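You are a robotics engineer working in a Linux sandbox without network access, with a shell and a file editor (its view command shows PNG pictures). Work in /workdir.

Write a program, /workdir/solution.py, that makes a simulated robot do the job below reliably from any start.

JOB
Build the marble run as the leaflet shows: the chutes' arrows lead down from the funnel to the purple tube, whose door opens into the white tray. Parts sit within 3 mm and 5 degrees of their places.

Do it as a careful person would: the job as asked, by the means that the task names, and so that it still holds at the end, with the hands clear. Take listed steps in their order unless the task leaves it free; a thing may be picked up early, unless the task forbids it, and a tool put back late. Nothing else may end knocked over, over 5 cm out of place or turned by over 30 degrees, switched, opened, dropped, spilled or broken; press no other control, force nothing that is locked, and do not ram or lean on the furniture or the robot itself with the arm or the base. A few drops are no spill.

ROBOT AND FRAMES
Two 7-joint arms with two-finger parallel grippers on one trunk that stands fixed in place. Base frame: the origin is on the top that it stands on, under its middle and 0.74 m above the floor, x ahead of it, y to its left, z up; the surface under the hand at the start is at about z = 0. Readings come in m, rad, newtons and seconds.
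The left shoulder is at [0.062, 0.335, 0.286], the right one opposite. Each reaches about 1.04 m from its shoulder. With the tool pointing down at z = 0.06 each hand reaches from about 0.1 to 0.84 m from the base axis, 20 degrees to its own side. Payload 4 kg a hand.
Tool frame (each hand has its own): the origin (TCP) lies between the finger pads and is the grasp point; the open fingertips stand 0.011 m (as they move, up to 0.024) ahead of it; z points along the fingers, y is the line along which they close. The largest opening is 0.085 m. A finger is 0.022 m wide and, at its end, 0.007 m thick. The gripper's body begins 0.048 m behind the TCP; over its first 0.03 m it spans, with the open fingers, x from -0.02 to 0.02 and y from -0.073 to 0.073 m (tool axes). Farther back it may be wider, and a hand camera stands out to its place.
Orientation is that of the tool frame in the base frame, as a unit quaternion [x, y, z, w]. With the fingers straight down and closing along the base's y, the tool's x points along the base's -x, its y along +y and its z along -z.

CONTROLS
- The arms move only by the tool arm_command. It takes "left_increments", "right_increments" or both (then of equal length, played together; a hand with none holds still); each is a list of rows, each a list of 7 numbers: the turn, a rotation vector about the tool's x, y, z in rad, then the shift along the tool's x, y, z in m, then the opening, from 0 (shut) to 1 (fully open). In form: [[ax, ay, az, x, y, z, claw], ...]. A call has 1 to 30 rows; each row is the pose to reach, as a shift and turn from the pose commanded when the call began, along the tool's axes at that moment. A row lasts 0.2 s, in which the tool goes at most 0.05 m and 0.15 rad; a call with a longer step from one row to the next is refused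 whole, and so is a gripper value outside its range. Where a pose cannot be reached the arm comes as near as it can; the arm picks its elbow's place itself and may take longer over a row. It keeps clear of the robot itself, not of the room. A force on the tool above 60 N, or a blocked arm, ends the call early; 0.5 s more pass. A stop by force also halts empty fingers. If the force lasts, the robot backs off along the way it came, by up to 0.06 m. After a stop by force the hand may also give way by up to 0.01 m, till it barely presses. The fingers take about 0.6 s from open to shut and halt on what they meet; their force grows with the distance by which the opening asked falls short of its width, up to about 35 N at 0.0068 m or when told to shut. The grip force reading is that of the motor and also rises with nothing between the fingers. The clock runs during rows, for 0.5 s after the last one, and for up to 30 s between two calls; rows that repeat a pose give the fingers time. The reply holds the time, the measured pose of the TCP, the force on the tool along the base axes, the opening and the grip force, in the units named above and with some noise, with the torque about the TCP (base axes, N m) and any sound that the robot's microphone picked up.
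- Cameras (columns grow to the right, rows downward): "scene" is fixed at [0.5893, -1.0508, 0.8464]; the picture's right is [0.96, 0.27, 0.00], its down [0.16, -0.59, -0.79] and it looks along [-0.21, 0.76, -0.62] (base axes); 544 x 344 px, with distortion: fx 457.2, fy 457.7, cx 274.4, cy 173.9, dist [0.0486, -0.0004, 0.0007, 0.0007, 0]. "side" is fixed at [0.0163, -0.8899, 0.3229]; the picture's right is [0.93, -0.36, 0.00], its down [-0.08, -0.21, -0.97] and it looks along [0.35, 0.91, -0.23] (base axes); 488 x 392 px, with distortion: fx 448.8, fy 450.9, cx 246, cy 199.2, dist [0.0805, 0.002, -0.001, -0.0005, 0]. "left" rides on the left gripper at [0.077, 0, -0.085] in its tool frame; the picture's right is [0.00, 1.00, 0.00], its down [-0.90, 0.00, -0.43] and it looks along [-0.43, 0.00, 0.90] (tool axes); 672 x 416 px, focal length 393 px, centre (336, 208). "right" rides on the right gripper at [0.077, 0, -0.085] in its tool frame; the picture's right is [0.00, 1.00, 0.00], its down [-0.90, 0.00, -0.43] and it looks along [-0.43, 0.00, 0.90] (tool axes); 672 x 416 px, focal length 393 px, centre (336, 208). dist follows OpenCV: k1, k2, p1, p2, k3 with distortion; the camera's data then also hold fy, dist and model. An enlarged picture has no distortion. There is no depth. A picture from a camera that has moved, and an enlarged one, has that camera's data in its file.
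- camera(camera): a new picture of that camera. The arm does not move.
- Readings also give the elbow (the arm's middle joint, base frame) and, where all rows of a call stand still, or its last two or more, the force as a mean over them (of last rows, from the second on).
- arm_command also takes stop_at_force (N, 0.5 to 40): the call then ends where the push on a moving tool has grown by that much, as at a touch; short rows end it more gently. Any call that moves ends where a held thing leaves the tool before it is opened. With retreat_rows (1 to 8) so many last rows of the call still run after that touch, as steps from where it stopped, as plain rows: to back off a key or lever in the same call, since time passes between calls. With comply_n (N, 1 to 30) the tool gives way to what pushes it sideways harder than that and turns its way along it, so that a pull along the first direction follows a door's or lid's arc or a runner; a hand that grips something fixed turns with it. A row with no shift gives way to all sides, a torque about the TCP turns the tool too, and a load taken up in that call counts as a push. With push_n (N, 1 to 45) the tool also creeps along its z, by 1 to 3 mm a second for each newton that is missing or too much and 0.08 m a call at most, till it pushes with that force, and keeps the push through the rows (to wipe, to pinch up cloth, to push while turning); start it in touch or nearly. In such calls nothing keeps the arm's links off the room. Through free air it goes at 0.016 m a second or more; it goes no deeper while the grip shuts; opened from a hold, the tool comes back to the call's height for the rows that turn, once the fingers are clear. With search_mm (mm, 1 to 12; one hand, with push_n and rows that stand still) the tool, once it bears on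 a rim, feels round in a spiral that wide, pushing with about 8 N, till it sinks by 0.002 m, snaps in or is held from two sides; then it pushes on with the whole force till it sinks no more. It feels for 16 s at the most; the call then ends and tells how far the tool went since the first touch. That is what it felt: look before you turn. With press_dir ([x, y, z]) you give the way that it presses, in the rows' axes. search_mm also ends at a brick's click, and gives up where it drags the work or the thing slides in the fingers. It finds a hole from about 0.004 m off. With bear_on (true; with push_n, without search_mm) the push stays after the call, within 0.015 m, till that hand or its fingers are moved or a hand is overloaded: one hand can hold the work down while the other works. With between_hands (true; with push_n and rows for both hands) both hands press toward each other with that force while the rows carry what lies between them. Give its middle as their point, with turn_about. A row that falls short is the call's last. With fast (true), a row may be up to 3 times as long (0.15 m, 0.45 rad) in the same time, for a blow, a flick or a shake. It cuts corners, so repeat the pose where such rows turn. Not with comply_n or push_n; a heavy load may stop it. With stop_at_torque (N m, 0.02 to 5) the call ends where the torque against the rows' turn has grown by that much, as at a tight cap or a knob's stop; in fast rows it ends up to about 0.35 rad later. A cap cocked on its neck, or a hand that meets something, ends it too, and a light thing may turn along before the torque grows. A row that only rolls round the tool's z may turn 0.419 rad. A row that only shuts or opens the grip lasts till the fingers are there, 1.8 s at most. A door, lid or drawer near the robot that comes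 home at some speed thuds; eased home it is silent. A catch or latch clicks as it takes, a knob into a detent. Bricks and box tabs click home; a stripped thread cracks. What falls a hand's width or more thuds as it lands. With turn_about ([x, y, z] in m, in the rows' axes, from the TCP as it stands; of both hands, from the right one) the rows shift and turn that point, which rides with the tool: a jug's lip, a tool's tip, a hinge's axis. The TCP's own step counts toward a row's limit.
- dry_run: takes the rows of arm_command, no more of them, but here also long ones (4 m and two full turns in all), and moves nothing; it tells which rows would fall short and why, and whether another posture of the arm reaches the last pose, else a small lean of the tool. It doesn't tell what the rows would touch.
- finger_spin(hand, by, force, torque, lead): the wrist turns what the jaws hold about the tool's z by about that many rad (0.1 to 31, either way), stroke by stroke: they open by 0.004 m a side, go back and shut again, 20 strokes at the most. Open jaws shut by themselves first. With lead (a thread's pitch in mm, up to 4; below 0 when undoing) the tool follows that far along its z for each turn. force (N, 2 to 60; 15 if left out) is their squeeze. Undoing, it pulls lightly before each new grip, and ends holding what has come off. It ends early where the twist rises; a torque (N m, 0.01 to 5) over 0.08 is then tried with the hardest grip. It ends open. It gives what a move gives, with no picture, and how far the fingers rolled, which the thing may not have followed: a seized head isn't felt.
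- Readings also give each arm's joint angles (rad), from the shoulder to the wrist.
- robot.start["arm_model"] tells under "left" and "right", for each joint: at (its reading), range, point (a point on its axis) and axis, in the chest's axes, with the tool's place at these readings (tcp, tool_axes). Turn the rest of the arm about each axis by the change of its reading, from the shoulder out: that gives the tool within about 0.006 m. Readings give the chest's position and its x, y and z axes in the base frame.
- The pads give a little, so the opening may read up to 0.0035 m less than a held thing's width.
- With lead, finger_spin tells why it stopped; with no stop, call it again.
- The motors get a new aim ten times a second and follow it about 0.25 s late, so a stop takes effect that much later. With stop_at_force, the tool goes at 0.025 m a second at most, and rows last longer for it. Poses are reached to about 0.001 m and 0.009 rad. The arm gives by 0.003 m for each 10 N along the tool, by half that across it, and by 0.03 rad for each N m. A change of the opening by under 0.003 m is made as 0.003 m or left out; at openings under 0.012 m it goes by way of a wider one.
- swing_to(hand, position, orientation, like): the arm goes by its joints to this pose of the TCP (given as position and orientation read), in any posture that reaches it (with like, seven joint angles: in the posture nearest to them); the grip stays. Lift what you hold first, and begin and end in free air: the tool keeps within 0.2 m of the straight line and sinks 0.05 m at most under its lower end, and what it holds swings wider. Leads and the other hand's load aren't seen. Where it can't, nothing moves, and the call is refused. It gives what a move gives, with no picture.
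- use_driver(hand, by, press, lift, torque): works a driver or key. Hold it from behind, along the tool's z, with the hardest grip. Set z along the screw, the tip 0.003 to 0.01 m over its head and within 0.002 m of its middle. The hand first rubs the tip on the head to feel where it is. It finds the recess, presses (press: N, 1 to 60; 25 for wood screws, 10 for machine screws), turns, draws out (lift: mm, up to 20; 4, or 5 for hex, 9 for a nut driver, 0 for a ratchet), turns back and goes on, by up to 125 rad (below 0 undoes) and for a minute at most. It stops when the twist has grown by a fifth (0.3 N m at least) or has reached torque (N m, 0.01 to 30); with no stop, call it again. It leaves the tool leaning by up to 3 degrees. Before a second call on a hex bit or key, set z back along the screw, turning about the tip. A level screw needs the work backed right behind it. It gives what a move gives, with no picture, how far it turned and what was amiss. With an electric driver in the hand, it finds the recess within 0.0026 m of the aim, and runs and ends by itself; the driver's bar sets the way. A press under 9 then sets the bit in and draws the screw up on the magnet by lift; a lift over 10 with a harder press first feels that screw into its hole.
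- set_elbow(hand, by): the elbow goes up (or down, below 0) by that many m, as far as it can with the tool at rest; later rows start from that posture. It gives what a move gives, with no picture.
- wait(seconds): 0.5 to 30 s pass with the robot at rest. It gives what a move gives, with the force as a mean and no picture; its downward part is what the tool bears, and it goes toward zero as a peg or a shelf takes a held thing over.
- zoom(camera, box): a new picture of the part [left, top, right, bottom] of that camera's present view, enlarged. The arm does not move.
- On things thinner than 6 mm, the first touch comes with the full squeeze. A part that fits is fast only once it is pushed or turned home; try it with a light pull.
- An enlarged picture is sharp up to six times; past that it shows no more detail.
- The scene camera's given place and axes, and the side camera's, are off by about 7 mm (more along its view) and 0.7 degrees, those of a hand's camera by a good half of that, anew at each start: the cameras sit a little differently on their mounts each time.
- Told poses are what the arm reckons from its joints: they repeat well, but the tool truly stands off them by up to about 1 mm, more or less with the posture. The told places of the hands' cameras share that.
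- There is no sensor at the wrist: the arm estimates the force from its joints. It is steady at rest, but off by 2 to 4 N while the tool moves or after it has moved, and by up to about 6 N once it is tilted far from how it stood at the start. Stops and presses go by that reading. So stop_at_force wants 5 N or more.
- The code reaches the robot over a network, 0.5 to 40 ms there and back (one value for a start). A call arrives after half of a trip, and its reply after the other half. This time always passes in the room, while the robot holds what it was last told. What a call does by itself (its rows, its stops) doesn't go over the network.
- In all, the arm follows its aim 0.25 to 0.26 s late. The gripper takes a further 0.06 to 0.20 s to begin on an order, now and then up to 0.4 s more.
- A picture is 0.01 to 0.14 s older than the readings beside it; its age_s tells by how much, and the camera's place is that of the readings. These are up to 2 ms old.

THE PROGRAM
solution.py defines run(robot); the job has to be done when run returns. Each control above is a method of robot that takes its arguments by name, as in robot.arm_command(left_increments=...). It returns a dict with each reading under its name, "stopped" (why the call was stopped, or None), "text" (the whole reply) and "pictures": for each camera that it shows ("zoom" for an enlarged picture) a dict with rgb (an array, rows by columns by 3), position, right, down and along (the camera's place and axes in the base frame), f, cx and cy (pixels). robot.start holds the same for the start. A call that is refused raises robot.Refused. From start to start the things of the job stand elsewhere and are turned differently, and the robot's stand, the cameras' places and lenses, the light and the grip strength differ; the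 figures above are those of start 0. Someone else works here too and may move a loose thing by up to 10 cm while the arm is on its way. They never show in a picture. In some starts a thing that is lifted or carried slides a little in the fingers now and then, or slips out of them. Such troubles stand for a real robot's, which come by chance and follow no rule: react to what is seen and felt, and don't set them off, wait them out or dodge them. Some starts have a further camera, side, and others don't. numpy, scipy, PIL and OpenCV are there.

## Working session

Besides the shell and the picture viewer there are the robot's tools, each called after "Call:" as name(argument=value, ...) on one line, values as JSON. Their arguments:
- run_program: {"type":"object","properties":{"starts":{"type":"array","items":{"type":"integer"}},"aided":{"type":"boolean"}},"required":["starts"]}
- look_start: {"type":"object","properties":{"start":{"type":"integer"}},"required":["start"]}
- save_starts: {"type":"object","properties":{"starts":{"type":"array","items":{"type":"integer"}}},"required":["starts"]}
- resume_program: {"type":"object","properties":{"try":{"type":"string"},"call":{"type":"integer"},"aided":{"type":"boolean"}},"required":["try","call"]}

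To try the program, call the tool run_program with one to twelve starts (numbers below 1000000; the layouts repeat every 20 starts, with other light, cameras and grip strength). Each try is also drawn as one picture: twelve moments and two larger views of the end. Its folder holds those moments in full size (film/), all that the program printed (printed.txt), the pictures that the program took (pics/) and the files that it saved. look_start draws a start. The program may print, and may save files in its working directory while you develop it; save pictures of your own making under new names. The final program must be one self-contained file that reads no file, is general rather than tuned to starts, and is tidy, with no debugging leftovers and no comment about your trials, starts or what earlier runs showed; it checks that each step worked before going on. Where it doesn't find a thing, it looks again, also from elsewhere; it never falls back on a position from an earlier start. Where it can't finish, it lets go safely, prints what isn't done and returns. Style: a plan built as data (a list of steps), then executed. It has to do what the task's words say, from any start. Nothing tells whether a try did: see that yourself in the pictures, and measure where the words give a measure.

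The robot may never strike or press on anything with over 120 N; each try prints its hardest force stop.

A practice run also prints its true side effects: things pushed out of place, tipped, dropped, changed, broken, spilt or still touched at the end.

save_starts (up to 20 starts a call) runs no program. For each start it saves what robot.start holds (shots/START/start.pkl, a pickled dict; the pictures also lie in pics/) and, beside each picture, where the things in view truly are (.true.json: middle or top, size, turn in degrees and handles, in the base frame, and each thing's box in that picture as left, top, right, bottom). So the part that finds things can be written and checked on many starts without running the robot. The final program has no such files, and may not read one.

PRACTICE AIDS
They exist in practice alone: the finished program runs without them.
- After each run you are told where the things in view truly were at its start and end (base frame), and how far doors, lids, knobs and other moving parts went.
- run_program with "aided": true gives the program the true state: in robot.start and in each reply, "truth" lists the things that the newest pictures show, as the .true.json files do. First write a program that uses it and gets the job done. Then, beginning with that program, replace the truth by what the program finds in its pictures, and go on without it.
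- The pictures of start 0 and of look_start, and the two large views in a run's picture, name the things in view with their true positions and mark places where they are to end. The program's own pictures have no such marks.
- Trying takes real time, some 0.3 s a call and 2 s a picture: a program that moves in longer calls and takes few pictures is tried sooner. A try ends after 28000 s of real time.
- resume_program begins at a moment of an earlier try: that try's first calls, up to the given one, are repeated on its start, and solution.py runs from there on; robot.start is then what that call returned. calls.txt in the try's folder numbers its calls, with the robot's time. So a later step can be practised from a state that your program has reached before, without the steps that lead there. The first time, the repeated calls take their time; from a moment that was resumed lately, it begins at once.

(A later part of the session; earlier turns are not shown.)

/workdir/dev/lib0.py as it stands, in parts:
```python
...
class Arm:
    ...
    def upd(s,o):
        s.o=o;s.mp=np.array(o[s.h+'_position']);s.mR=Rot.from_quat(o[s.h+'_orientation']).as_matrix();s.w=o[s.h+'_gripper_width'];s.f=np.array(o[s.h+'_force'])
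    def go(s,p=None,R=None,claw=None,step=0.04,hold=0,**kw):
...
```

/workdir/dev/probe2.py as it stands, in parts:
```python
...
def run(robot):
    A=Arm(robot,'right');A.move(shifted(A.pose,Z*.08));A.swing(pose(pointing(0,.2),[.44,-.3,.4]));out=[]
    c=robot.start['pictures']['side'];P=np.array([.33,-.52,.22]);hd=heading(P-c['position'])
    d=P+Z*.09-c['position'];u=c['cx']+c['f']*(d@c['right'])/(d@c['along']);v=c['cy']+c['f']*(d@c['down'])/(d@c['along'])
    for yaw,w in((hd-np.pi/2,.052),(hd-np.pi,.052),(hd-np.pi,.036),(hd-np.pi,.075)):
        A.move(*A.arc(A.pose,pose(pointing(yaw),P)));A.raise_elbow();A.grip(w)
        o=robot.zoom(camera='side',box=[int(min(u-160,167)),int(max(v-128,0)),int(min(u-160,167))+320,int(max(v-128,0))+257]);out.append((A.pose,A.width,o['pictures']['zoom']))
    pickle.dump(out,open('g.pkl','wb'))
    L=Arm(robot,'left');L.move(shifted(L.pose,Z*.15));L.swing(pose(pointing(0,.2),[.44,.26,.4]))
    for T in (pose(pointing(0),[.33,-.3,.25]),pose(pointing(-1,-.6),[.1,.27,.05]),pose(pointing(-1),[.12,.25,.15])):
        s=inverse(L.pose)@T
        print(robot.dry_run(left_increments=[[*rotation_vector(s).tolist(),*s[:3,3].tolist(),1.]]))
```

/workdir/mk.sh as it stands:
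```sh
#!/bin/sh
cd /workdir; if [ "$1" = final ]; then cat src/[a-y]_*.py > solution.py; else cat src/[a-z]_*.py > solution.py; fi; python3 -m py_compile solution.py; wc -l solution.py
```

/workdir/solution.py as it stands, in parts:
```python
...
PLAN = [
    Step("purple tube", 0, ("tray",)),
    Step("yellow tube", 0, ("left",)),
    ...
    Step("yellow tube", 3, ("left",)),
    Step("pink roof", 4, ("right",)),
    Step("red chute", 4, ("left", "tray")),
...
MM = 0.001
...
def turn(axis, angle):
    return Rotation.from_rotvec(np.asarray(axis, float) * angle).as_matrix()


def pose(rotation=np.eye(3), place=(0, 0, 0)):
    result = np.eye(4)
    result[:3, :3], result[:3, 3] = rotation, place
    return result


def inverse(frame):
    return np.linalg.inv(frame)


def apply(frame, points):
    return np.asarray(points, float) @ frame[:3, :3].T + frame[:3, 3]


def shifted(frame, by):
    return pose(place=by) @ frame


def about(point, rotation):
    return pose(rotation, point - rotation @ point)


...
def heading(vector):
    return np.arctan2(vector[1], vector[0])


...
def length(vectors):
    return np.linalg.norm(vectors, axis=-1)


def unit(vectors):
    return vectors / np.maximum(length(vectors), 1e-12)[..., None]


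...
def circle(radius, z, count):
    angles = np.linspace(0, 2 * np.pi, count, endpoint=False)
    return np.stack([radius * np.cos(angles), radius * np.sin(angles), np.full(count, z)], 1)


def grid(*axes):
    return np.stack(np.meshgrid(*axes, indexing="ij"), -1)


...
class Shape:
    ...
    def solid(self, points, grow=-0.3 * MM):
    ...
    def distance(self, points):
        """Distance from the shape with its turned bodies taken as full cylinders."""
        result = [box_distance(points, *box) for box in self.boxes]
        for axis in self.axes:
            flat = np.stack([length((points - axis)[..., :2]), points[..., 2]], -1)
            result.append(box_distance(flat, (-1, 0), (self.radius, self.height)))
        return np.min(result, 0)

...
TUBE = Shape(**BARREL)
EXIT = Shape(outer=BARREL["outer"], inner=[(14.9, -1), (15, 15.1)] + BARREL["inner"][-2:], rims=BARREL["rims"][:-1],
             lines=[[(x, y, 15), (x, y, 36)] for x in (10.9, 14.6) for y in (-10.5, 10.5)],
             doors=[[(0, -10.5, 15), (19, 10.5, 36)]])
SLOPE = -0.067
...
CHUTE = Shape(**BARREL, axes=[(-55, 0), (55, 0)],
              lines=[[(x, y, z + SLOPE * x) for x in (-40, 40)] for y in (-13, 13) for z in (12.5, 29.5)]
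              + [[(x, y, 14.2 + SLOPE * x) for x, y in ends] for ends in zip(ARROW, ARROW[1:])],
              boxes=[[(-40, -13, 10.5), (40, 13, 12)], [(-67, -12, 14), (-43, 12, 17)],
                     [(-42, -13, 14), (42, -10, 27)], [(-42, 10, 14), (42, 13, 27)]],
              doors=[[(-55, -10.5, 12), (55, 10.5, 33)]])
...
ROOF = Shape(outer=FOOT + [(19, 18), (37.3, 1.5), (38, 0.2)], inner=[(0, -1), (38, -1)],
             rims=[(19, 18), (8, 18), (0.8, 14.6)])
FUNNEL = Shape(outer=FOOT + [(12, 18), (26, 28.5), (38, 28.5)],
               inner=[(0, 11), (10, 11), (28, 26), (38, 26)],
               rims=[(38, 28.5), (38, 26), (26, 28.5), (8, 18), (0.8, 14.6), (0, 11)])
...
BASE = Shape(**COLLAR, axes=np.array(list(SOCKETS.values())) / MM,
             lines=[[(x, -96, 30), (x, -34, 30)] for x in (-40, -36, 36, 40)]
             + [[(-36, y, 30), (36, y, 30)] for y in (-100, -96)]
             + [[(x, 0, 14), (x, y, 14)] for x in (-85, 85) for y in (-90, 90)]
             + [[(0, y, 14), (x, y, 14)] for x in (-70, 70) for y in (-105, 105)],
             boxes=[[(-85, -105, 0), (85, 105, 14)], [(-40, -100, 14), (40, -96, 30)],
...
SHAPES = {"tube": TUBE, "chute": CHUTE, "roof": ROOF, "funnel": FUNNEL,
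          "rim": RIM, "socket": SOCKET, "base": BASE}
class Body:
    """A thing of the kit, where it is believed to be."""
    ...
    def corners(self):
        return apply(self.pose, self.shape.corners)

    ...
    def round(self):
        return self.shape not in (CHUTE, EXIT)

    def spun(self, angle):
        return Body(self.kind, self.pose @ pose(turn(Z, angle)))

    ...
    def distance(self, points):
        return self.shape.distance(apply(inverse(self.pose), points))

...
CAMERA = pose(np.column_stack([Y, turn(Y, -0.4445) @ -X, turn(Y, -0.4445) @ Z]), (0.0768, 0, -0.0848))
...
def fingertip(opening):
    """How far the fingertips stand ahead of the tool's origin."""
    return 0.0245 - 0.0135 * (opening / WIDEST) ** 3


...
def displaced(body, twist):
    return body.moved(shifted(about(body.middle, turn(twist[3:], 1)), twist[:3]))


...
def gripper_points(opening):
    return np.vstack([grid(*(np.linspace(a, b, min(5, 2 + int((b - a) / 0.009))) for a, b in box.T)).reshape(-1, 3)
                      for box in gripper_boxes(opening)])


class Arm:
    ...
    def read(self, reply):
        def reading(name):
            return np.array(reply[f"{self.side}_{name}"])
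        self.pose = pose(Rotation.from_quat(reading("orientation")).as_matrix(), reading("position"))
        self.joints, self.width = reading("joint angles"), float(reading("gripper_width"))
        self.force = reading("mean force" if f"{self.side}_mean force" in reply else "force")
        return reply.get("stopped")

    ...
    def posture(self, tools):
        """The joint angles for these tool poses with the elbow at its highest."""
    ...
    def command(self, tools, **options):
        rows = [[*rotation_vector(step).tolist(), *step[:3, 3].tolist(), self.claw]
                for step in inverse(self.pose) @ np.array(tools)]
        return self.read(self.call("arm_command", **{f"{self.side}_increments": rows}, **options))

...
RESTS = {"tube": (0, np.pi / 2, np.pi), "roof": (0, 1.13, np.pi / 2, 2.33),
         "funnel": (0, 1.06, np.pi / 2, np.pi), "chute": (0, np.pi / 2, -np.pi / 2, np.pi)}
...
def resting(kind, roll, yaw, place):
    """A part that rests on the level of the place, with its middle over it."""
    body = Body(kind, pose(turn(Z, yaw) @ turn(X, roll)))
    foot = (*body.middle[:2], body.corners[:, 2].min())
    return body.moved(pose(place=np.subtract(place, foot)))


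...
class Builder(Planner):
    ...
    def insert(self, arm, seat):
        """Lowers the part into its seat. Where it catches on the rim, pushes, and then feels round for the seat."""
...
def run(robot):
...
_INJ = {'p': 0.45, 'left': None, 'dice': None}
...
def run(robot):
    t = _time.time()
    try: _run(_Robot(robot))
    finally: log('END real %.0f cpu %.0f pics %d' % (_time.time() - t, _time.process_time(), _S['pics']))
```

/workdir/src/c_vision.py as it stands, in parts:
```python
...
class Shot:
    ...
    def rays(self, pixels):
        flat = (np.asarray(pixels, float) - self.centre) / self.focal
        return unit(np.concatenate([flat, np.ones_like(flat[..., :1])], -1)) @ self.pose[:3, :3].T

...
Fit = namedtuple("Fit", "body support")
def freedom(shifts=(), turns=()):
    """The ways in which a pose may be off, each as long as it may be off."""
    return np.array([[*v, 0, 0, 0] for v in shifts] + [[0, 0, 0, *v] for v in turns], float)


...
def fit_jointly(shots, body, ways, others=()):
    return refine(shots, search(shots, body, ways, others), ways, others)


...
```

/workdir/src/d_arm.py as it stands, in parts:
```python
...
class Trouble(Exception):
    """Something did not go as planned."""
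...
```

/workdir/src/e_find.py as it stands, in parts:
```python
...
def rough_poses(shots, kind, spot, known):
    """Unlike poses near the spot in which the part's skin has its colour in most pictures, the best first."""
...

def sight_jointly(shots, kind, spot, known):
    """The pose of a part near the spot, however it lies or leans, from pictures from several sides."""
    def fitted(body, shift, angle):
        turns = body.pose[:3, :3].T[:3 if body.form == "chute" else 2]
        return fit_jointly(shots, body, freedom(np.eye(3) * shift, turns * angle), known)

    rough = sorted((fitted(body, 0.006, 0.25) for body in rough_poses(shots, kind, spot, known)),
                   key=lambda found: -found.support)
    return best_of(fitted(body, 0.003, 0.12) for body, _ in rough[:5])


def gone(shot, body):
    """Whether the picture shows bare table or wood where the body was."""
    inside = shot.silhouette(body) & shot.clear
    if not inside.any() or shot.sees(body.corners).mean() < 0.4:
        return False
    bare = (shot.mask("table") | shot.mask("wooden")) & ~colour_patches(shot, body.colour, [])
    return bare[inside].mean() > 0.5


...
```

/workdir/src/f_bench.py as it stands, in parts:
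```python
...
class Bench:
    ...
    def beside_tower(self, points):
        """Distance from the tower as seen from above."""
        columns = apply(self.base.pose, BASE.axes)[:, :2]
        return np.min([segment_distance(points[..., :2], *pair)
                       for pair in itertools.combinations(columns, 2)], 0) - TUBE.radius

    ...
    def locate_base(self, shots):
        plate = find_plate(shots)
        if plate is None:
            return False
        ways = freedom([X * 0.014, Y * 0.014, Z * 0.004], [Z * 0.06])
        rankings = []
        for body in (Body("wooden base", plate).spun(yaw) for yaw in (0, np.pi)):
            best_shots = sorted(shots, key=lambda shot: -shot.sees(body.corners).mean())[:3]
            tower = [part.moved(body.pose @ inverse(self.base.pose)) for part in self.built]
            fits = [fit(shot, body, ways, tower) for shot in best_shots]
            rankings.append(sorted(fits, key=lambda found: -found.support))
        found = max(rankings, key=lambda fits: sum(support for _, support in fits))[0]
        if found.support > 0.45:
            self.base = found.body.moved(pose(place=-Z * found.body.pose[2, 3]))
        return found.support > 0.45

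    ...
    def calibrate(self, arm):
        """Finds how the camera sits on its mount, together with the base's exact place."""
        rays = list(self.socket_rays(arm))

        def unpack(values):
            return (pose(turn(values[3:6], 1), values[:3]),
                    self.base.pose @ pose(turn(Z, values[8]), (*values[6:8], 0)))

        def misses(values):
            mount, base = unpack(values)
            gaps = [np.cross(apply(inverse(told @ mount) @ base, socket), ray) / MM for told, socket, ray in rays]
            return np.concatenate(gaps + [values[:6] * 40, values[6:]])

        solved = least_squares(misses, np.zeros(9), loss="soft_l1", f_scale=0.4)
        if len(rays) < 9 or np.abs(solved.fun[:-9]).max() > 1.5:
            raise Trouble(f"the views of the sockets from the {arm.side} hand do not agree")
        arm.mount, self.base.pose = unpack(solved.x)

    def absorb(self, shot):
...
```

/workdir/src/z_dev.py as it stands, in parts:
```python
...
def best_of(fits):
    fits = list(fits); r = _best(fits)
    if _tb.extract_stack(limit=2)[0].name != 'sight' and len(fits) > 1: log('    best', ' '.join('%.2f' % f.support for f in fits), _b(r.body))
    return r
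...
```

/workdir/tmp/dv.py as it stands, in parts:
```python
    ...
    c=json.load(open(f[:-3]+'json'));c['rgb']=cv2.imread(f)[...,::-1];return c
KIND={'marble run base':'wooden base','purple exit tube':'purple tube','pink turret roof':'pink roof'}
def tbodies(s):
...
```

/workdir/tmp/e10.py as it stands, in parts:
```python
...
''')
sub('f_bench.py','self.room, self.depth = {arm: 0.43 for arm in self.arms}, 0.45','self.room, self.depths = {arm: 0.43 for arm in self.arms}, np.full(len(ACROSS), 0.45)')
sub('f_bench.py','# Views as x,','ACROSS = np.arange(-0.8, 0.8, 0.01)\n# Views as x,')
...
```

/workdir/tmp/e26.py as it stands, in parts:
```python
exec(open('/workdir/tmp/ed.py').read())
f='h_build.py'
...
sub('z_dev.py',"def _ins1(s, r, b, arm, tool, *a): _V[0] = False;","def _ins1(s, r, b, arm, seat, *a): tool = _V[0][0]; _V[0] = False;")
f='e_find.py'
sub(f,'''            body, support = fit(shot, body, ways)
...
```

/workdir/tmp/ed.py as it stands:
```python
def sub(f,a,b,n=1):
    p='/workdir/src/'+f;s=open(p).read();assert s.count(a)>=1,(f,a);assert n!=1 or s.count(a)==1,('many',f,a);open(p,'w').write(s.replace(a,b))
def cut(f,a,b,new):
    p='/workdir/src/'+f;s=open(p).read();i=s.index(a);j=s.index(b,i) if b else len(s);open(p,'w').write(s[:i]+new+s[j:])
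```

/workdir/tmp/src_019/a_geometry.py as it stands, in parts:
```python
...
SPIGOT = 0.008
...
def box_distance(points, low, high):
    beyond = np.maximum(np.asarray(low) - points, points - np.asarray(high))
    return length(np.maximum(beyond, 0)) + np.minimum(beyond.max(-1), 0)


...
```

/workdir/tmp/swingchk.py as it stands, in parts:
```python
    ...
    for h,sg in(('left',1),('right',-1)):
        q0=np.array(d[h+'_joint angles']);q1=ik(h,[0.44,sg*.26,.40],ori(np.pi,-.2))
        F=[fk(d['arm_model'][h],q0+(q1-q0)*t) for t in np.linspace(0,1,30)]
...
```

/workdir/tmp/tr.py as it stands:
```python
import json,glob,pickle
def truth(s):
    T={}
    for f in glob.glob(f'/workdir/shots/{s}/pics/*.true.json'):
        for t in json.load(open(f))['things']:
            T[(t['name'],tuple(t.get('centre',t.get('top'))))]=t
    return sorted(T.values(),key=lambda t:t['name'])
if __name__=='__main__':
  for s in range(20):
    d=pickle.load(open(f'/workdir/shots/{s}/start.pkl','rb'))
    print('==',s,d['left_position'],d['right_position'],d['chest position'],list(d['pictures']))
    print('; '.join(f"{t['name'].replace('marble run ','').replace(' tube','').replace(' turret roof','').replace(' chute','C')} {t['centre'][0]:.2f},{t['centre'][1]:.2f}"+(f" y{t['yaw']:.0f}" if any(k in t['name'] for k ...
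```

```bash
cd /workdir && cat > tmp/e1.py <<'EOF'
import sys; sys.path.insert(0,'/workdir/tmp')
from ed import *
sub('f_bench.py','''        columns = apply(self.base.pose, BASE.axes)[:, :2]
''','''        if not self.base:
            return np.ones(points.shape[:-1])
        columns = apply(self.base.pose, BASE.axes)[:, :2]
''')
EOF
python3 tmp/e1.py && ./mk.sh
cat > tmp/fake.py <<'EOF'
"""crude stand-in robot: kinematic, painter's renderer. usage: fake.py START [name=value..]"""
import sys,os,pickle,glob
sys.path.insert(0,'/workdir/tmp')
S=int(sys.argv[1]);OPT=dict(a.split('=') for a in sys.argv[2:])
D='/workdir/tmp/fk%s'%OPT.get('d',S);os.makedirs(D,exist_ok=True);os.chdir(D)
exec(compile(open('/workdir/solution.py').read(),'/workdir/solution.py','exec'))
from tr import truth
KIND={'marble run base':'wooden base','purple exit tube':'purple tube','pink turret roof':'pink roof'}
RGB=dict(yellow=(230,195,30),orange=(235,110,30),red=(210,40,40),pink=(235,130,180),purple=(130,70,190),blue=(50,100,220),teal=(30,170,165),green=(50,170,70),wooden=(205,165,110))
def mesh(shape):
    F=[];n=28
    def ring(prof,ax,flip):
        for (z0,r0),(z1,r1) in zip(prof,prof[1:]):
            k=max(1,int(np.hypot(z1-z0,r1-r0)/.007))
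            for j in range(k):
                a=circle(max(r0+(r1-r0)*j/k,0),z0+(z1-z0)*j/k,n)+ax;b=circle(max(r0+(r1-r0)*(j+1)/k,0),z0+(z1-z0)*(j+1)/k,n)+ax
                F.extend(np.stack([a,np.roll(a,-1,0),np.roll(b,-1,0),b],1))
    for ax in shape.axes: ring([*shape.outer,*shape.inner[::-1],shape.outer[0]],ax,0)
    F[:]=[f for f in F if not any(((f.mean(0)>l)&(f.mean(0)<h)).all() for l,h in shape.doors)]
    boxes=shape.boxes if shape is not CHUTE else np.array([[(-42,-13,12.5),(42,13,14.2)],[(-42,-13,14.2),(42,-10.5,29.5)],[(-42,10.5,14.2),(42,13,29.5)]])*MM
    for l,h in boxes:
        for a in range(3):
            b,c=(a+1)%3,(a+2)%3;cell=.004 if shape is CHUTE else .012
            u=np.linspace(l[b],h[b],2+int((h[b]-l[b])/cell));v=np.linspace(l[c],h[c],2+int((h[c]-l[c])/cell))
            for w,sg in((l[a],-1),(h[a],1)):
                for i in range(len(u)-1):
                    for j in range(len(v)-1):
                        q=np.zeros((4,3));q[:,a]=w;q[:,b]=u[[i,i+1,i+1,i]];q[:,c]=v[[j,j,j+1,j+1]]
                        if shape is CHUTE: q[:,2]+=SLOPE*q[:,0]
                        F.append(q[::sg])
    W=[0]*len(F)
    if shape is CHUTE:
        for q in([(-28.3,-2.6),(3.9,-2.6),(3.9,2.6),(-28.3,2.6)],[(3.9,-8.2),(28.3,0),(28.3,0),(3.9,8.2)]):
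            x,y=np.array(q).T*MM
            F+=[np.c_[x,y,.0143+SLOPE*x],np.c_[x,0*x-.0131,.0205+SLOPE*x+y],np.c_[x,0*x+.0131,.0205+SLOPE*x-y]];W+=[1]*3
    return np.array(F),np.array(W)
MESH={s:mesh(s) for s in(TUBE,EXIT,CHUTE,ROOF,FUNNEL,BASE)}
class Fake:
    class Refused(Exception): pass
    def __init__(s):
        s.start=pickle.load(open(f'/workdir/shots/{S}/start.pkl','rb'));s.things=[];s.t=0;s.dice=np.random.default_rng(int(OPT.get('seed',S)));s.leaf=(.66,.1)
        for t in truth(S%20):
            k=KIND.get(t['name'],t['name'])
            if k.split()[-1] in SHAPES: s.things.append(Body(k,pose(turn(Z,np.radians(t['yaw'])),[*t['centre'][:2],0])))
            if 'leaflet' in k: s.leaf=t['centre']
        s.base=next(b for b in s.things if b.form=='base')
        s.pose={h:pose(Rotation.from_quat(s.start[h+'_orientation']).as_matrix(),s.start[h+'_position']) for h in('left','right')};s.w=dict(left=.085,right=.085);s.held={}
        s.arm={h:Arm(s,h) for h in s.pose};s.placed=0
    def reply(s,**k):
        o=dict(pictures={},text='',stopped=None,clock=s.t)
        for h,p in s.pose.items(): o.update({h+'_position':p[:3,3].copy(),h+'_orientation':Rotation.from_matrix(p[:3,:3]).as_quat(),h+'_joint angles':s.arm[h].posture(p),h+'_gripper_width':s.w[h],h+'_force':[0,0,0]})
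        return {**o,**k}
    def settle(s,b):
        rest=[o for o in s.things if o is not b];loc=inverse(s.base.pose)@b.pose;ends=apply(loc,b.shape.axes);near=[BASE.axes[length((BASE.axes-e)[:,:2]).argmin()] for e in ends]
        if b.lean<.2 and length((ends-near)[:,:2]).max()<.003:
            p=apply(s.base.pose,near[0]);z=max([.018]+[o.pose[2,3]+.036 for o in rest if o.form!='base' and length((apply(o.pose,o.shape.axes)-p)[:,:2]).min()<.004])
            if b.pose[2,3]-z<.012 or s.dice.random()<.4:
                yaw=heading(near[-1]-near[0]) if b.form=='chute' else heading(loc[:,0]);s.placed+=1
                if b.shape is EXIT and OPT.pop('door',0): yaw+=.12
                b.pose=s.base.pose@pose(turn(Z,yaw),np.mean(near,0)+Z*z)
                if s.placed==int(OPT.get('twist',0)): e=next(o for o in s.things if o.shape is EXIT);e.pose=e.spun(.12).pose
                return
        if b.corners[:,2].min()<.006:
            roll=min(RESTS[b.form],key=lambda r:abs(abs(r)-b.lean));ax=unit(np.cross(Z,b.pose[:3,2]));b.pose=about(b.middle,turn(ax,abs(roll)-b.lean))@b.pose;b.pose[2,3]-=b.corners[:,2].min();return
        for _ in range(3000):
            c=apply(s.base.pose,(0,.02,0)) if s.dice.random()<float(OPT.get('near',.7)) else b.middle*(1,1,0)
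            if 'at' in OPT: c=apply(s.base.pose,eval(OPT['at']))
            p=c+np.r_[s.dice.normal(0,float(OPT.get('sd',.06)),2),0];n=resting(b.kind,s.dice.choice(RESTS[b.form]),s.dice.uniform(0,6.3),p*(1,1,0))
            if s.dice.random()<.3: n=displaced(n,np.r_[0,0,0,s.dice.normal(0,.2,3)]);n.pose[2,3]-=n.corners[:,2].min()
            for _ in range(30):
                if s.base.shape.solid(apply(inverse(s.base.pose),n.corners)).any(): n.pose[2,3]+=.001
            if n.corners[:,2].min()<.016 and all(min(o.distance(n.corners).min(),n.distance(o.corners).min())>0 for o in rest if o is not s.base): break
        b.pose=n.pose;print('   fell',b.kind,(b.middle/MM).round(1),'lean %.0f'%np.degrees(b.lean),'on base',(apply(inverse(s.base.pose),b.middle)/MM).round())
    def arm_command(s,**k):
        h='left' if 'left_increments' in k else 'right';p0=s.pose[h];hits=set()
        if s.placed==int(OPT.get('shove',-1)) and s.held: OPT['shove']=-1;c=shifted(about(s.base.middle,turn(Z,.15)),(.01,.015,0));[setattr(o,'pose',c@o.pose) for o in s.things if(o is s.base or o.pose[2,3]>.01) and o is not s.held[h][0]]
        for r in k[h+'_increments']:
            s.t+=.2;p=s.pose[h]=p0@pose(turn(r[:3],1),r[3:6]);w=r[6]*.085
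            if h in s.held:
                b,rel=s.held[h];b.pose=p@rel
                if w>s.w[h]: del s.held[h];s.settle(b);s.w[h]=w
            else:
                tip=fingertip(w);pts=grid(np.linspace(-.011,.011,8),np.arange(-s.w[h]/2,s.w[h]/2,.0002),np.linspace(tip-.038,tip,20)).reshape(-1,3);s.w[h]=w
                for b in s.things:
                    if b is s.base or length(b.middle-p[:3,3])>.1: continue
                    y=pts[b.shape.solid(apply(inverse(b.pose)@p,pts),0),1]
                    if len(y) and np.ptp(y)>w: s.w[h]=np.ptp(y);s.held[h]=(b,shifted(inverse(p)@b.pose,-Y*(y.min()+y.max())/2));break
            P=apply(p,gripper_points(round(s.w[h]+.002,3)));mine=s.held.get(h,[None])[0]
            for b in s.things:
                if b is not mine and length(b.middle-p[:3,3])<.3:
                    if b.shape.solid(apply(inverse(b.pose),P)).any(): hits.add('hand-'+b.kind)
                    if mine and b.shape.solid(apply(inverse(b.pose),mine.corners),-.0013).sum()>12: hits.add('load-'+b.kind)
            if P[:,2].min()<0: hits.add('table')
        if hits: print('   HIT',hits,'t',round(s.t))
        return s.reply()
    def swing_to(s,hand,position,orientation,like): s.pose[hand]=pose(Rotation.from_quat(orientation).as_matrix(),position);return s.reply()
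    def set_elbow(s,**k): return s.reply()
    def render(s,h,box=(0,0,672,416)):
        cam=s.pose[h]@CAMERA;k=672/(box[2]-box[0]);f=393*k;c=(np.array([336,208])-box[:2])*k;im=np.empty((832,1344,3),np.uint8);im[:]=(125,150,129);Q=[];C=[];K=[]
        x,y=s.leaf[:2];leaf=apply(inverse(cam),[(x-.08,y-.2,0),(x-.08,y+.2,0),(x+.07,y+.2,.2),(x+.07,y-.2,.2)])
        if leaf[:,2].min()>.01: cv2.fillConvexPoly(im,((c+f*leaf[:,:2]/leaf[:,2:])*2).astype(np.int32),(230,230,230))
        for b in s.things:
            F,W=MESH[b.shape];F=apply(b.pose,F);n=unit(np.cross(F[:,2]-F[:,0],F[:,3]-F[:,1]));v=cam[:3,3]-F.mean(1);L=apply(inverse(cam),F)
            px=(c+f*L[...,:2]/np.maximum(L[...,2:],.01))*2;ok=((n*v).sum(1)>0)&(L[...,2].min(1)>.01)&(px.max(1)>0).all(1)&(px.min(1)<(1344,832)).all(1)
            col=np.where(W[:,None],(235,235,235),RGB[b.colour])*(.5+.35*np.maximum(n@(.3,.2,.93),0)+.15*(n*unit(v)).sum(1))[:,None]
            Q+=list((px[ok]*8-4).round().astype(np.int32));C+=col[ok].tolist();K+=list((length(v)-.012*W+(F[...,2].max(1)<.0141)*(b is s.base)*.015)[ok])
        for i in np.argsort(K)[::-1]: cv2.fillConvexPoly(im,Q[i],C[i],shift=3)
        return dict(rgb=cv2.resize(im,(672,416),interpolation=cv2.INTER_AREA),position=cam[:3,3],right=cam[:3,0],down=cam[:3,1],along=cam[:3,2],f=f,cx=c[0],cy=c[1])
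    def camera(s,camera): p=s.render(camera);cv2.imwrite('last.png',p['rgb'][...,::-1]);return s.reply(pictures={camera:p})
    def zoom(s,camera,box): p=s.render(camera,box);cv2.imwrite('lastz.png',p['rgb'][...,::-1]);return s.reply(pictures={'zoom':p})
if '_INJ' in globals(): _INJ['p']=float(OPT.get('p',0));_INJ['dice']=np.random.default_rng(int(OPT.get('seed',S)))
R=Fake();run(R)
print('END',[(b.kind[:3],*(apply(inverse(R.base.pose),b.middle)/MM).round().astype(int).tolist()) for b in R.things if b is not R.base])
EOF
(timeout 570 python3 tmp/fake.py 0 > tmp/f0.txt 2>&1 &) ; timeout 570 python3 tmp/fake.py 1 p=0.4 > tmp/f1.txt 2>&1; tail -20 tmp/f0.txt; tail -40 tmp/f1.txt
```

```text
1896 solution.py
The marble run is built.
END [('blu', 0, 70, 112), ('gre', -28, 23, 76), ('ora', 28, 23, 148), ('pin', 0, -25, 217), ('pin', 55, 70, 181), ('pur', 0, -25, 40), ('red', -28, 23, 184), ('tea', -55, 70, 217), ('yel', 0, -25, 112), ('yel', -55, 70, 40), ('yel', 55, 70, 40), ('yel', -55, 70, 148), ('yel', 55, 70, 76)]
Trying again, as the door did not face the tray.
Trying again, as the door did not face the tray.
   fell yellow tube [456.2 -39.4  36. ] lean 180 on base [-15.  71.  36.]
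Trying again, as the right arm stopped on its way: the held thing left the tool.
   fell yellow tube [463.1 -63.6  36. ] lean 180 on base [ 9. 76. 36.]
Trying again, as the yellow tube does not sit in its place.
   fell red chute [362.7 -69.   47.1] lean 10 on base [  6. -25.  47.]
Trying again, as the left arm stopped on its way: the held thing left the tool.
   fell yellow tube [401.9 -94.   39.6] lean 166 on base [34. 12. 40.]
Trying again, as the yellow tube does not sit in its place.
The marble run is built.
END [('blu', 0, 70, 112), ('gre', -27, 23, 76), ('ora', 28, 23, 148), ('pin', 0, -25, 217), ('pin', 55, 70, 181), ('pur', 0, -25, 40), ('red', -27, 23, 184), ('tea', -55, 70, 217), ('yel', 55, 70, 76), ('yel', -55, 70, 148), ('yel', 0, -25, 112), ('yel', 55, 70, 40), ('yel', -55, 70, 40)]
```

```bash
cd /workdir && grep -E "=====|TROUBLE|STOP|SEARCH|STRAY|ROOM|PUT|DROP|DOOR|pick |END" tmp/fk1/log.txt | cut -c1-170
```

```text
[43 46] ===== Step(kind='purple tube', level=0, columns=('tray',))
[52 58] pick right cost 1.17 yaw -25 tilt -12 
[68 76]   DOOR 3.1
[71 81] pick right cost 1.54 yaw 5 tilt 0 
[80 91] PUT purple tube [363.6  81.4  22. ] yaw -176.4 lean 0.0 tilt 0
[80 91] TROUBLE advance the door did not face the tray
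[82 92] ===== Step(kind='purple tube', level=0, columns=('tray',))
[90 97] pick right cost 0.14 yaw 13 tilt 0 
[106 114]   DOOR 2.8
[106 114] ===== Step(kind='yellow tube', level=0, columns=('left',))
[114 121] pick right cost 0.21 yaw 120 tilt 0 
[127 134] ===== Step(kind='yellow tube', level=0, columns=('right',))
[135 140] pick right cost 0.52 yaw 75 tilt 0 
[148 152] ===== Step(kind='green chute', level=1, columns=('left', 'tray'))
[159 168] pick left cost 0.42 yaw -98 tilt 0 
[176 189]   DOOR 3.3
[178 190] pick left cost 0.13 yaw -145 tilt 0 
[187 202] PUT green chute [484.5 347.7  22. ] yaw -42.3 lean 0.0 tilt 0
[190 204] pick left cost 1.76 yaw 5 tilt 0 
[199 214] PUT purple tube [369.2  73.3  22. ] yaw 164.4 lean 0.0 tilt 0
[199 214] TROUBLE advance the door did not face the tray
[201 215] ===== Step(kind='purple tube', level=0, columns=('tray',))
[209 220] pick left cost 0.17 yaw -15 tilt 0 
[225 237]   DOOR 0.8
[225 237] ===== Step(kind='green chute', level=1, columns=('left', 'tray'))
[233 249] pick left cost 0.20 yaw -42 tilt 0 
[248 264]   DOOR 0.8
[248 264] ===== Step(kind='yellow tube', level=1, columns=('right',))
[256 271] pick left cost 0.31 yaw 150 tilt 0 
[269 284] ===== Step(kind='blue chute', level=2, columns=('right', 'left'))
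[281 305] pick right cost 0.29 yaw 77 tilt 0 
[295 321] ===== Step(kind='yellow tube', level=2, columns=('tray',))
[303 329] pick right cost 0.50 yaw -120 tilt 0 
[308 332] DROP yellow tube [ 0.39 -0.16  0.17]
[308 334]     STOP right the held thing left the tool [ 0.39 -0.16  0.17] [0 0 0] 0.026999999999999996 [ 0.48  0.33  0.    1.95  0.    0.86 -1.98]
[308 334] TROUBLE fly the right arm stopped on its way: the held thing left the tool
[311 335] ===== Step(kind='yellow tube', level=2, columns=('tray',))
[311 335] SEARCH yellow tube
[348 379] STRAY yellow tube [456.2 -39.5  36.2] yaw -79.7 lean 179.9 0.96 spot [460. -40.  23.]
[348 379] ROOM yellow tube [456.2 -39.5  36.2] yaw -79.7 lean 179.9
[350 382] pick right cost 0.18 yaw 95 tilt 0 
[359 392] PUT blue chute [159.1  88.4  22. ] yaw 138.4 lean 0.0 tilt 0
[362 401] pick left cost 3.54 yaw -54 tilt -12 via w 36 tip [-3.  1. 39.]
[371 411] PUT yellow tube [ 230.  -198.9   22. ] yaw -78.8 lean 180.0 tilt -12
[371 411] ===== Step(kind='blue chute', level=2, columns=('right', 'left'))
[380 426] pick right cost 0.13 yaw 138 tilt 0 
[393 439] ===== Step(kind='yellow tube', level=2, columns=('tray',))
[398 448] pick left cost 0.33 yaw -75 tilt 0 via w 36 tip [ 0. -0. 41.]
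[408 461] PUT yellow tube [202.2 -63.1  22. ] yaw 151.9 lean 180.0 tilt 0
[408 461] ===== Step(kind='yellow tube', level=2, columns=('tray',))
[414 471] pick left cost 6.34 yaw 90 tilt 45 via w 36 tip [-0. -2. 32.]
[424 484] PUT yellow tube [192.7 -39.5  18. ] yaw -157.4 lean 90.0 tilt -45
[424 484] ===== Step(kind='yellow tube', level=2, columns=('tray',))
[429 494] pick right cost 2.80 yaw 113 tilt -36 via w 36 tip [ 0. -9. 22.]
[439 507] PUT yellow tube [155.    9.2  22. ] yaw -75.2 lean 0.0 tilt 54
[439 507] ===== Step(kind='yellow tube', level=2, columns=('tray',))
[447 514] pick right cost 0.33 yaw -135 tilt 0 
[454 519] DROP yellow tube [ 0.36 -0.06  0.14]
[461 525] ===== Step(kind='orange chute', level=3, columns=('tray', 'right'))
[470 536] pick right cost 0.31 yaw 71 tilt 0 
[483 549] ===== Step(kind='yellow tube', level=3, columns=('left',))
[492 564] pick left cost 0.28 yaw -105 tilt 0 
[497 567] DROP yellow tube [ 0.45 -0.01  0.23]
[497 570]     STOP left the held thing left the tool [ 0.45 -0.01  0.23] [0 0 0] 0.026999999999999996 [ 0.72  0.55 -0.    1.35 -0.    1.24  0.53]
[497 570] TROUBLE fly the left arm stopped on its way: the held thing left the tool
[505 579] TROUBLE advance the yellow tube does not sit in its place
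[507 580] ===== Step(kind='yellow tube', level=3, columns=('left',))
[507 580] SEARCH yellow tube
[544 625] STRAY yellow tube [463.1 -63.6  28.9] yaw -37.7 lean 0.0 0.93 spot [468.57 -65.71  16.57]
[544 625] ROOM yellow tube [463.1 -63.6  28.9] yaw -37.7 lean 0.0
[546 626] pick right cost 0.13 yaw 155 tilt 0 
[555 636] PUT orange chute [450.9 108.8  22. ] yaw -3.1 lean 0.0 tilt 0
[555 636] ROOM yellow tube [463.1 -63.6  28.9] yaw -37.7 lean 0.0
[557 638] pick right cost 0.38 yaw 165 tilt 0 
[566 647] PUT yellow tube [234.3  64.5  22. ] yaw -136.1 lean 0.0 tilt -0
[566 647] ROOM yellow tube [463.1 -63.6  28.9] yaw -37.7 lean 0.0
[568 651] pick right cost 0.36 yaw 95 tilt 0 
[577 661] PUT blue chute [145.8 170.6  22. ] yaw 125.0 lean 0.0 tilt 0
[579 664] pick right cost 2.41 yaw 112 tilt -0 via w 36 tip [ 0.  0. 16.]
[588 675] PUT yellow tube [153.9  37.6  22. ] yaw -19.6 lean 0.0 tilt -0
[588 675] ===== Step(kind='blue chute', level=2, columns=('right', 'left'))
[596 683] pick right cost 0.14 yaw 125 tilt 0 
[609 696] ===== Step(kind='yellow tube', level=2, columns=('tray',))
[617 703] pick right cost 0.13 yaw 135 tilt 0 
[630 715] ===== Step(kind='orange chute', level=3, columns=('tray', 'right'))
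[638 722] pick right cost 0.20 yaw 177 tilt 0 
[651 734] ===== Step(kind='yellow tube', level=3, columns=('left',))
[656 738] pick right cost 0.31 yaw 75 tilt 0 via w 36 tip [ 0. -0. 41.]
[665 748] PUT yellow tube [376.7  91.3  22. ] yaw -40.0 lean 180.0 tilt -0
[665 748] ===== Step(kind='yellow tube', level=3, columns=('left',))
[670 759] pick left cost 7.88 yaw 90 tilt -45 via w 36 tip [ 0.  0. 30.]
[680 771] PUT yellow tube [377.3 107.9  18. ] yaw -52.0 lean 90.0 tilt 45
[680 771] ===== Step(kind='yellow tube', level=3, columns=('left',))
[685 777] pick left cost 2.30 yaw 38 tilt -36 via w 36 tip [-0. -9. 22.]
[695 790] PUT yellow tube [456.9 118.   22. ] yaw -8.4 lean 0.0 tilt 54
[695 790] ===== Step(kind='yellow tube', level=3, columns=('left',))
[703 798] pick left cost 0.13 yaw -180 tilt 0 
[716 810] ===== Step(kind='pink roof', level=4, columns=('right',))
[724 819] pick left cost 0.31 yaw -120 tilt 0 
[737 832] ===== Step(kind='red chute', level=4, columns=('left', 'tray'))
[747 846] pick left cost 1.17 yaw -120 tilt -12 
[752 849] DROP red chute [0.31 0.15 0.15]
[752 851]     STOP left the held thing left the tool [0.31 0.15 0.15] [0 0 0] 0.017 [ 0.73  0.35 -0.    2.03  0.13  0.95  0.43]
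[752 851] TROUBLE fly the left arm stopped on its way: the held thing left the tool
[755 853] ===== Step(kind='red chute', level=4, columns=('left', 'tray'))
[755 853] SEARCH red chute
[780 885] STRAY red chute [362.8 -69.   47.3] yaw 160.8 lean 9.4 0.96 spot [311.76 -53.24  37.12]
[780 885] ROOM red chute [362.8 -69.   47.3] yaw 160.8 lean 9.4
[784 892] pick right cost 1.34 yaw 60 tilt 0 
[793 902] PUT pink roof [417.6 100.6  19. ] yaw -154.7 lean 0.0 tilt 0
[793 902] ROOM red chute [362.8 -69.   47.3] yaw 160.8 lean 9.4
[795 903] pick right cost 0.31 yaw 75 tilt 0 
[804 913] PUT yellow tube [320.5 139.7  22. ] yaw -154.3 lean 0.0 tilt 0
[804 913] ROOM red chute [362.8 -69.   47.3] yaw 160.8 lean 9.4
[806 915] pick right cost 0.37 yaw 155 tilt 0 
[815 926] PUT orange chute [268.1 222.1  22. ] yaw 9.7 lean 0.0 tilt 0
[815 926] ROOM red chute [362.8 -69.   47.3] yaw 160.8 lean 9.4
[817 928] pick right cost 0.49 yaw 165 tilt 0 
[826 938] PUT yellow tube [198.5 114.7  22. ] yaw -131.7 lean 0.0 tilt 0
[826 938] ROOM red chute [362.8 -69.   47.3] yaw 160.8 lean 9.4
[828 942] pick right cost 0.41 yaw 95 tilt 0 
[837 951] PUT blue chute [ 456.5 -255.    22. ] yaw 61.8 lean 0.0 tilt 0
[837 951] ROOM red chute [362.8 -69.   47.3] yaw 160.8 lean 9.4
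[839 954] pick right cost 0.38 yaw 120 tilt 0 
[848 964] PUT yellow tube [192.7  34.1  22. ] yaw -132.7 lean 0.0 tilt 0
[848 964] ROOM red chute [362.8 -69.   47.3] yaw 160.8 lean 9.4
[850 968] pick right cost 1.28 yaw 35 tilt 0 
[859 978] PUT green chute [472.6 221.1  22. ] yaw -126.4 lean 0.0 tilt 0
[861 980] pick right cost 2.00 yaw 71 tilt -0 via w 36 tip [-54.  -0.  35.]
[870 989] PUT red chute [ 302.6 -228.2   22. ] yaw 177.3 lean 0.0 tilt 1
[870 989] ===== Step(kind='green chute', level=1, columns=('left', 'tray'))
[879 1001] pick left cost 0.15 yaw -126 tilt 0 
[894 1015]   DOOR 0.2
[894 1015] ===== Step(kind='yellow tube', level=1, columns=('right',))
[902 1022] pick left cost 0.46 yaw 150 tilt 0 
[915 1034] ===== Step(kind='blue chute', level=2, columns=('right', 'left'))
[925 1047] pick right cost 0.16 yaw 62 tilt 0 
[938 1059] ===== Step(kind='yellow tube', level=2, columns=('tray',))
[946 1066] pick right cost 0.13 yaw 120 tilt 0 
[953 1072] DROP yellow tube [ 0.36 -0.06  0.15]
[953 1073] TROUBLE insert the yellow tube left the fingers over its seat
[961 1082] TROUBLE advance the yellow tube does not sit in its place
[963 1083] ===== Step(kind='yellow tube', level=2, columns=('tray',))
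[963 1083] SEARCH yellow tube
[987 1108] STRAY yellow tube [401.9 -94.   39.9] yaw -51.4 lean 166.1 0.94 spot [401.67 -94.67  34.33]
[987 1108] ROOM yellow tube [401.9 -94.   39.9] yaw -51.4 lean 166.1
[989 1111] pick right cost 0.21 yaw 95 tilt 0 
[998 1120] PUT blue chute [ 456.5 -255.    22. ] yaw 61.8 lean 0.0 tilt 0
[1000 1123] pick right cost 2.42 yaw 136 tilt -0 via w 36 tip [-0.  1. 33.]
[1009 1133] PUT yellow tube [195.  -13.3  22. ] yaw -43.8 lean 180.0 tilt 10
[1009 1133] ===== Step(kind='blue chute', level=2, columns=('right', 'left'))
[1017 1141] pick right cost 0.16 yaw 62 tilt 0 
[1030 1153] ===== Step(kind='yellow tube', level=2, columns=('tray',))
[1036 1165] pick left cost 4.96 yaw 90 tilt 45 via w 36 tip [-0. -2. 32.]
[1046 1177] PUT yellow tube [409.4 206.1  18. ] yaw -22.3 lean 90.0 tilt -45
[1046 1177] ===== Step(kind='yellow tube', level=2, columns=('tray',))
[1050 1184] pick left cost 2.40 yaw -112 tilt -36 via w 36 tip [ 0. -9. 22.]
[1060 1195] PUT yellow tube [448.1 176.4  22. ] yaw -3.5 lean 0.0 tilt 54
[1060 1195] ===== Step(kind='yellow tube', level=2, columns=('tray',))
[1068 1203] pick left cost 0.13 yaw -165 tilt 0 
[1081 1216] ===== Step(kind='orange chute', level=3, columns=('tray', 'right'))
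[1091 1233] pick right cost 0.13 yaw -170 tilt 0 
[1104 1246] ===== Step(kind='yellow tube', level=3, columns=('left',))
[1112 1254] pick right cost 0.14 yaw -165 tilt 0 
[1125 1266] ===== Step(kind='pink roof', level=4, columns=('right',))
[1133 1273] pick right cost 0.13 yaw 165 tilt 0 
[1146 1286] ===== Step(kind='red chute', level=4, columns=('left', 'tray'))
[1155 1301] pick left cost 0.15 yaw 177 tilt 0 
[1168 1314] ===== Step(kind='pink roof', level=5, columns=('tray',))
[1177 1328] pick right cost 0.15 yaw 60 tilt 0 
[1184 1334] DROP pink roof [ 0.36 -0.06  0.25]
[1184 1335] TROUBLE insert the pink roof left the fingers over its seat
[1191 1339] ===== Step(kind='teal funnel', level=5, columns=('left',))
[1200 1354] pick left cost 0.13 yaw -120 tilt 0 
[1225 1377] END real 422 cpu 450 pics 360
```

```bash
cd /workdir && cat > tmp/e1.py <<'EOF'
import sys; sys.path.insert(0,'/workdir/tmp')
from ed import *
cut('e_find.py','def sight_jointly(','def gone(','''def sight_jointly(shots, kind, spot, known):
    """The pose of a part near the spot, however it lies or leans, from pictures from several sides."""
    base = next(body for body in known if body.shape is BASE)

    def fitted(body, shift, angle):
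        turns = body.pose[:3, :3].T[:3 if body.form == "chute" else 2]
        body, support = fit_jointly(shots, body, freedom(np.eye(3) * shift, turns * angle), known)
        over_plate = box_distance(apply(inverse(base.pose), body.corners), *BASE.boxes[0])
        return Fit(body, support + 30 * min(0, min(over_plate.min(), body.corners[:, 2].min()) + 0.002))

    rough = sorted((fitted(body, 0.006, 0.25) for body in rough_poses(shots, kind, spot, known)),
                   key=lambda found: -found.support)
    flips = [about(Z * (TUBE.height + SPIGOT) / 2, turn(axis, np.pi)) for axis in (X, Y, Z)]
    bodies = [body for body, _ in rough[:5]] + [Body(kind, rough[0].body.pose @ flip) for flip in flips]
    return best_of(fitted(body, 0.003, 0.12) for body in bodies)


''')
EOF
python3 tmp/e1.py && ./mk.sh
(timeout 570 python3 tmp/fake.py 3 shove=4 door=1 > tmp/f0.txt 2>&1 &) ; timeout 570 python3 tmp/fake.py 2 p=0.5 near=0.2 > tmp/f1.txt 2>&1; tail -20 tmp/f0.txt; tail -40 tmp/f1.txt
```

```text
1902 solution.py
Looking again, as the views of the sockets from the left hand do not agree.
Looking again, as the views of the sockets from the left hand do not agree.
Giving up, as the views of the sockets from the left hand do not agree.
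Not done: the purple tube on level 1, over the tray socket.
Not done: the yellow tube on level 1, over the left socket.
Not done: the yellow tube on level 1, over the right socket.
Not done: the green chute on level 2, over the left and tray socket.
Not done: the yellow tube on level 2, over the right socket.
Not done: the blue chute on level 3, over the right and left socket.
Not done: the yellow tube on level 3, over the tray socket.
Not done: the orange chute on level 4, over the tray and right socket.
Not done: the yellow tube on level 4, over the left socket.
Not done: the pink roof on level 5, over the right socket.
Not done: the red chute on level 5, over the left and tray socket.
Not done: the pink roof on level 6, over the tray socket.
Not done: the teal funnel on level 6, over the left socket.
END [('blu', -286, -231, 22), ('gre', -259, 38, 22), ('ora', -204, 140, 22), ('pin', 133, 123, 19), ('pin', 174, -41, 19), ('pur', 201, 62, 22), ('red', -117, -199, 22), ('tea', 311, -56, 19), ('yel', 155, -157, 22), ('yel', -45, -172, 22), ('yel', 231, 168, 22), ('yel', 42, -231, 22), ('yel', 283, 26, 22)]
```

```bash
cd /workdir && grep -E "TROUBLE|SEARCH|STRAY|ROOM|PUT|DROP|DOOR|via|END" tmp/fk2/log.txt | cut -c1-150 | tail -50; cat tmp/fk3/log.txt | cut -c1-200| head -20
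```

```text
[43 46] TROUBLE calibrate the views of the sockets from the left hand do not agree
[85 94] TROUBLE calibrate the views of the sockets from the left hand do not agree
[127 143] TROUBLE calibrate the views of the sockets from the left hand do not agree
[131 149] END real 15 cpu 16 pics 48
[17 8]     fit wooden base d(tool) [ 1.67 -1.82 -1.94] r [ 0.21 -0.   -1.04] sup 0.30
[17 8]     fit wooden base d(tool) [ 1.64 -0.83 -1.58] r [ 0.31 -0.   -1.01] sup 0.32
[17 8]     fit wooden base d(tool) [ 1.67  0.61 -2.14] r [ 0.21  0.   -1.03] sup 0.31
[17 8]     fit wooden base d(tool) [-0.12 -3.52  6.05] r [ 0.21 -0.   -1.03] sup 0.74
[17 8]     fit wooden base d(tool) [ 1.56 -0.89 -1.06] r [ 0.31 -0.   -1.01] sup 0.62
[17 8]     fit wooden base d(tool) [0.76 2.79 1.51] r [ 0.31 -0.   -1.  ] sup 0.73
[17 8] BASE True wooden base [403.1  75.5  13. ] yaw -85.0 lean 0.0
[30 26] cal right [ 0.05  0.14 -0.29] [ 0.13 -0.27  0.39] wooden base [403.2  73.2  13. ] yaw -85.0 lean 0.0 [np.float64(0.7300000000000013), np.float64(0.73)]
[43 47] cal left [ 0.05  0.12 -0.19] [-0.19 -0.41  1.2 ] wooden base [403.2  73.2  13. ] yaw -85.1 lean 0.0 [np.float64(0.7300000000000013), np.float64(0.73)]
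[43 47]    purple tube [ 414.  -209.8   22. ] yaw 0.0 lean 0.0 0.92 False
[43 47]    yellow tube [ 311.1 -188.    22. ] yaw 0.0 lean 0.0 0.97 True
[43 47]    yellow tube [ 304.1 -105.    22. ] yaw 0.0 lean 0.0 0.97 True
[43 47]    yellow tube [ 530.1 -103.9   22. ] yaw 0.0 lean 0.0 0.97 True
[43 47]    yellow tube [ 252.1 -184.9   22. ] yaw 0.0 lean 0.0 0.97 True
[43 47]    yellow tube [ 392.9 -270.9   22. ] yaw 0.0 lean 0.0 0.96 True
[43 47]    green chute [402. 350.  22.] yaw 79.9 lean 0.0 0.93 True
[43 47]    blue chute [182.1 104.2  22. ] yaw -86.0 lean 0.0 0.95 True
[43 47]    orange chute [498.1 301.2  22. ] yaw 102.0 lean 0.0 0.94 True
[43 47]    pink roof [ 383. -114.   19.] yaw 0.0 lean 0.0 0.98 True
[43 47]    pink roof [ 541.8 -274.    19. ] yaw 0.0 lean 0.0 0.97 True
```

View /workdir/tmp/fk3/lastz.png

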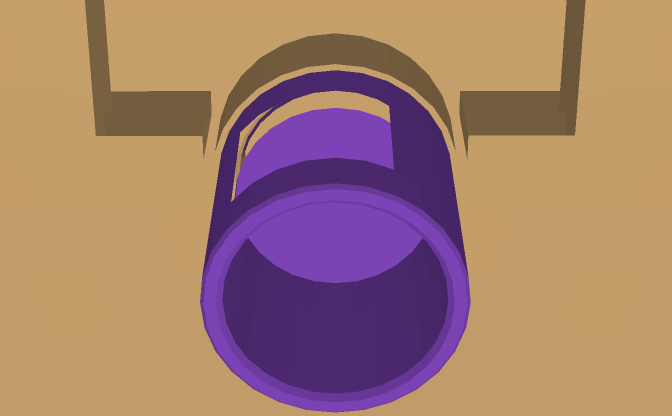

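```bash
cd /workdir && grep -E "=====|TROUBLE|SEARCH|STRAY|ROOM|PUT|DROP|DOOR|via|END|BASE" tmp/fk3/log.txt | cut -c1-150 | head -60; cat tmp/f0.txt
```

```text
[17 8] BASE True wooden base [403.1  75.5  13. ] yaw -85.0 lean 0.0
[43 47] ===== Step(kind='purple tube', level=0, columns=('tray',))
[74 89]   DOOR 10.2
[86 104] PUT purple tube [157.3 -59.6  22. ] yaw 146.8 lean 0.0 tilt 0
[86 104] TROUBLE advance the door did not face the tray
[88 106] ===== Step(kind='purple tube', level=0, columns=('tray',))
```

```bash
cd /workdir && cat > tmp/e1.py <<'EOF'
import sys; sys.path.insert(0,'/workdir/tmp')
from ed import *
sub('f_bench.py','''        solved = least_squares(misses, np.zeros(9), loss="soft_l1", f_scale=0.4)
        if len(rays) < 9 or np.abs(solved.fun[:-9]).max() > 1.5:
            raise Trouble(f"the views of the sockets from the {arm.side} hand do not agree")
        arm.mount, self.base.pose = unpack(solved.x)
''','''        while len(rays) >= 9:
            solved = least_squares(misses, np.zeros(9), loss="soft_l1", f_scale=0.4)
            off = length(solved.fun[:-9].reshape(-1, 3))
            if off.max() < 1.5:
                arm.mount, self.base.pose = unpack(solved.x)
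                return
            del rays[off.argmax()]
        raise Trouble(f"the views of the sockets from the {arm.side} hand do not agree")
''')
EOF
python3 tmp/e1.py && ./mk.sh
timeout 560 python3 -u tmp/fake.py 2 p=0.5 near=0.2 > tmp/f1.txt 2>&1; tail -20 tmp/f0.txt; tail -40 tmp/f1.txt;  grep -E "TROUBLE|SEARCH|STRAY|ROOM|PUT|DROP|DOOR|via|END" tmp/fk2/log.txt | cut -c1-150 | tail -50
```

```text
1906 solution.py
Looking again, as the views of the sockets from the left hand do not agree.
Looking again, as the views of the sockets from the left hand do not agree.
Giving up, as the views of the sockets from the left hand do not agree.
Not done: the purple tube on level 1, over the tray socket.
Not done: the yellow tube on level 1, over the left socket.
Not done: the yellow tube on level 1, over the right socket.
Not done: the green chute on level 2, over the left and tray socket.
Not done: the yellow tube on level 2, over the right socket.
Not done: the blue chute on level 3, over the right and left socket.
Not done: the yellow tube on level 3, over the tray socket.
Not done: the orange chute on level 4, over the tray and right socket.
Not done: the yellow tube on level 4, over the left socket.
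Not done: the pink roof on level 5, over the right socket.
Not done: the red chute on level 5, over the left and tray socket.
Not done: the pink roof on level 6, over the tray socket.
Not done: the teal funnel on level 6, over the left socket.
END [('blu', -286, -231, 22), ('gre', -259, 38, 22), ('ora', -204, 140, 22), ('pin', 133, 123, 19), ('pin', 174, -41, 19), ('pur', 201, 62, 22), ('red', -117, -199, 22), ('tea', 311, -56, 19), ('yel', 155, -157, 22), ('yel', -45, -172, 22), ('yel', 231, 168, 22), ('yel', 42, -231, 22), ('yel', 283, 26, 22)]
[43 46] TROUBLE calibrate the views of the sockets from the left hand do not agree
[85 94] TROUBLE calibrate the views of the sockets from the left hand do not agree
[127 143] TROUBLE calibrate the views of the sockets from the left hand do not agree
[131 149] END real 16 cpu 16 pics 48
```

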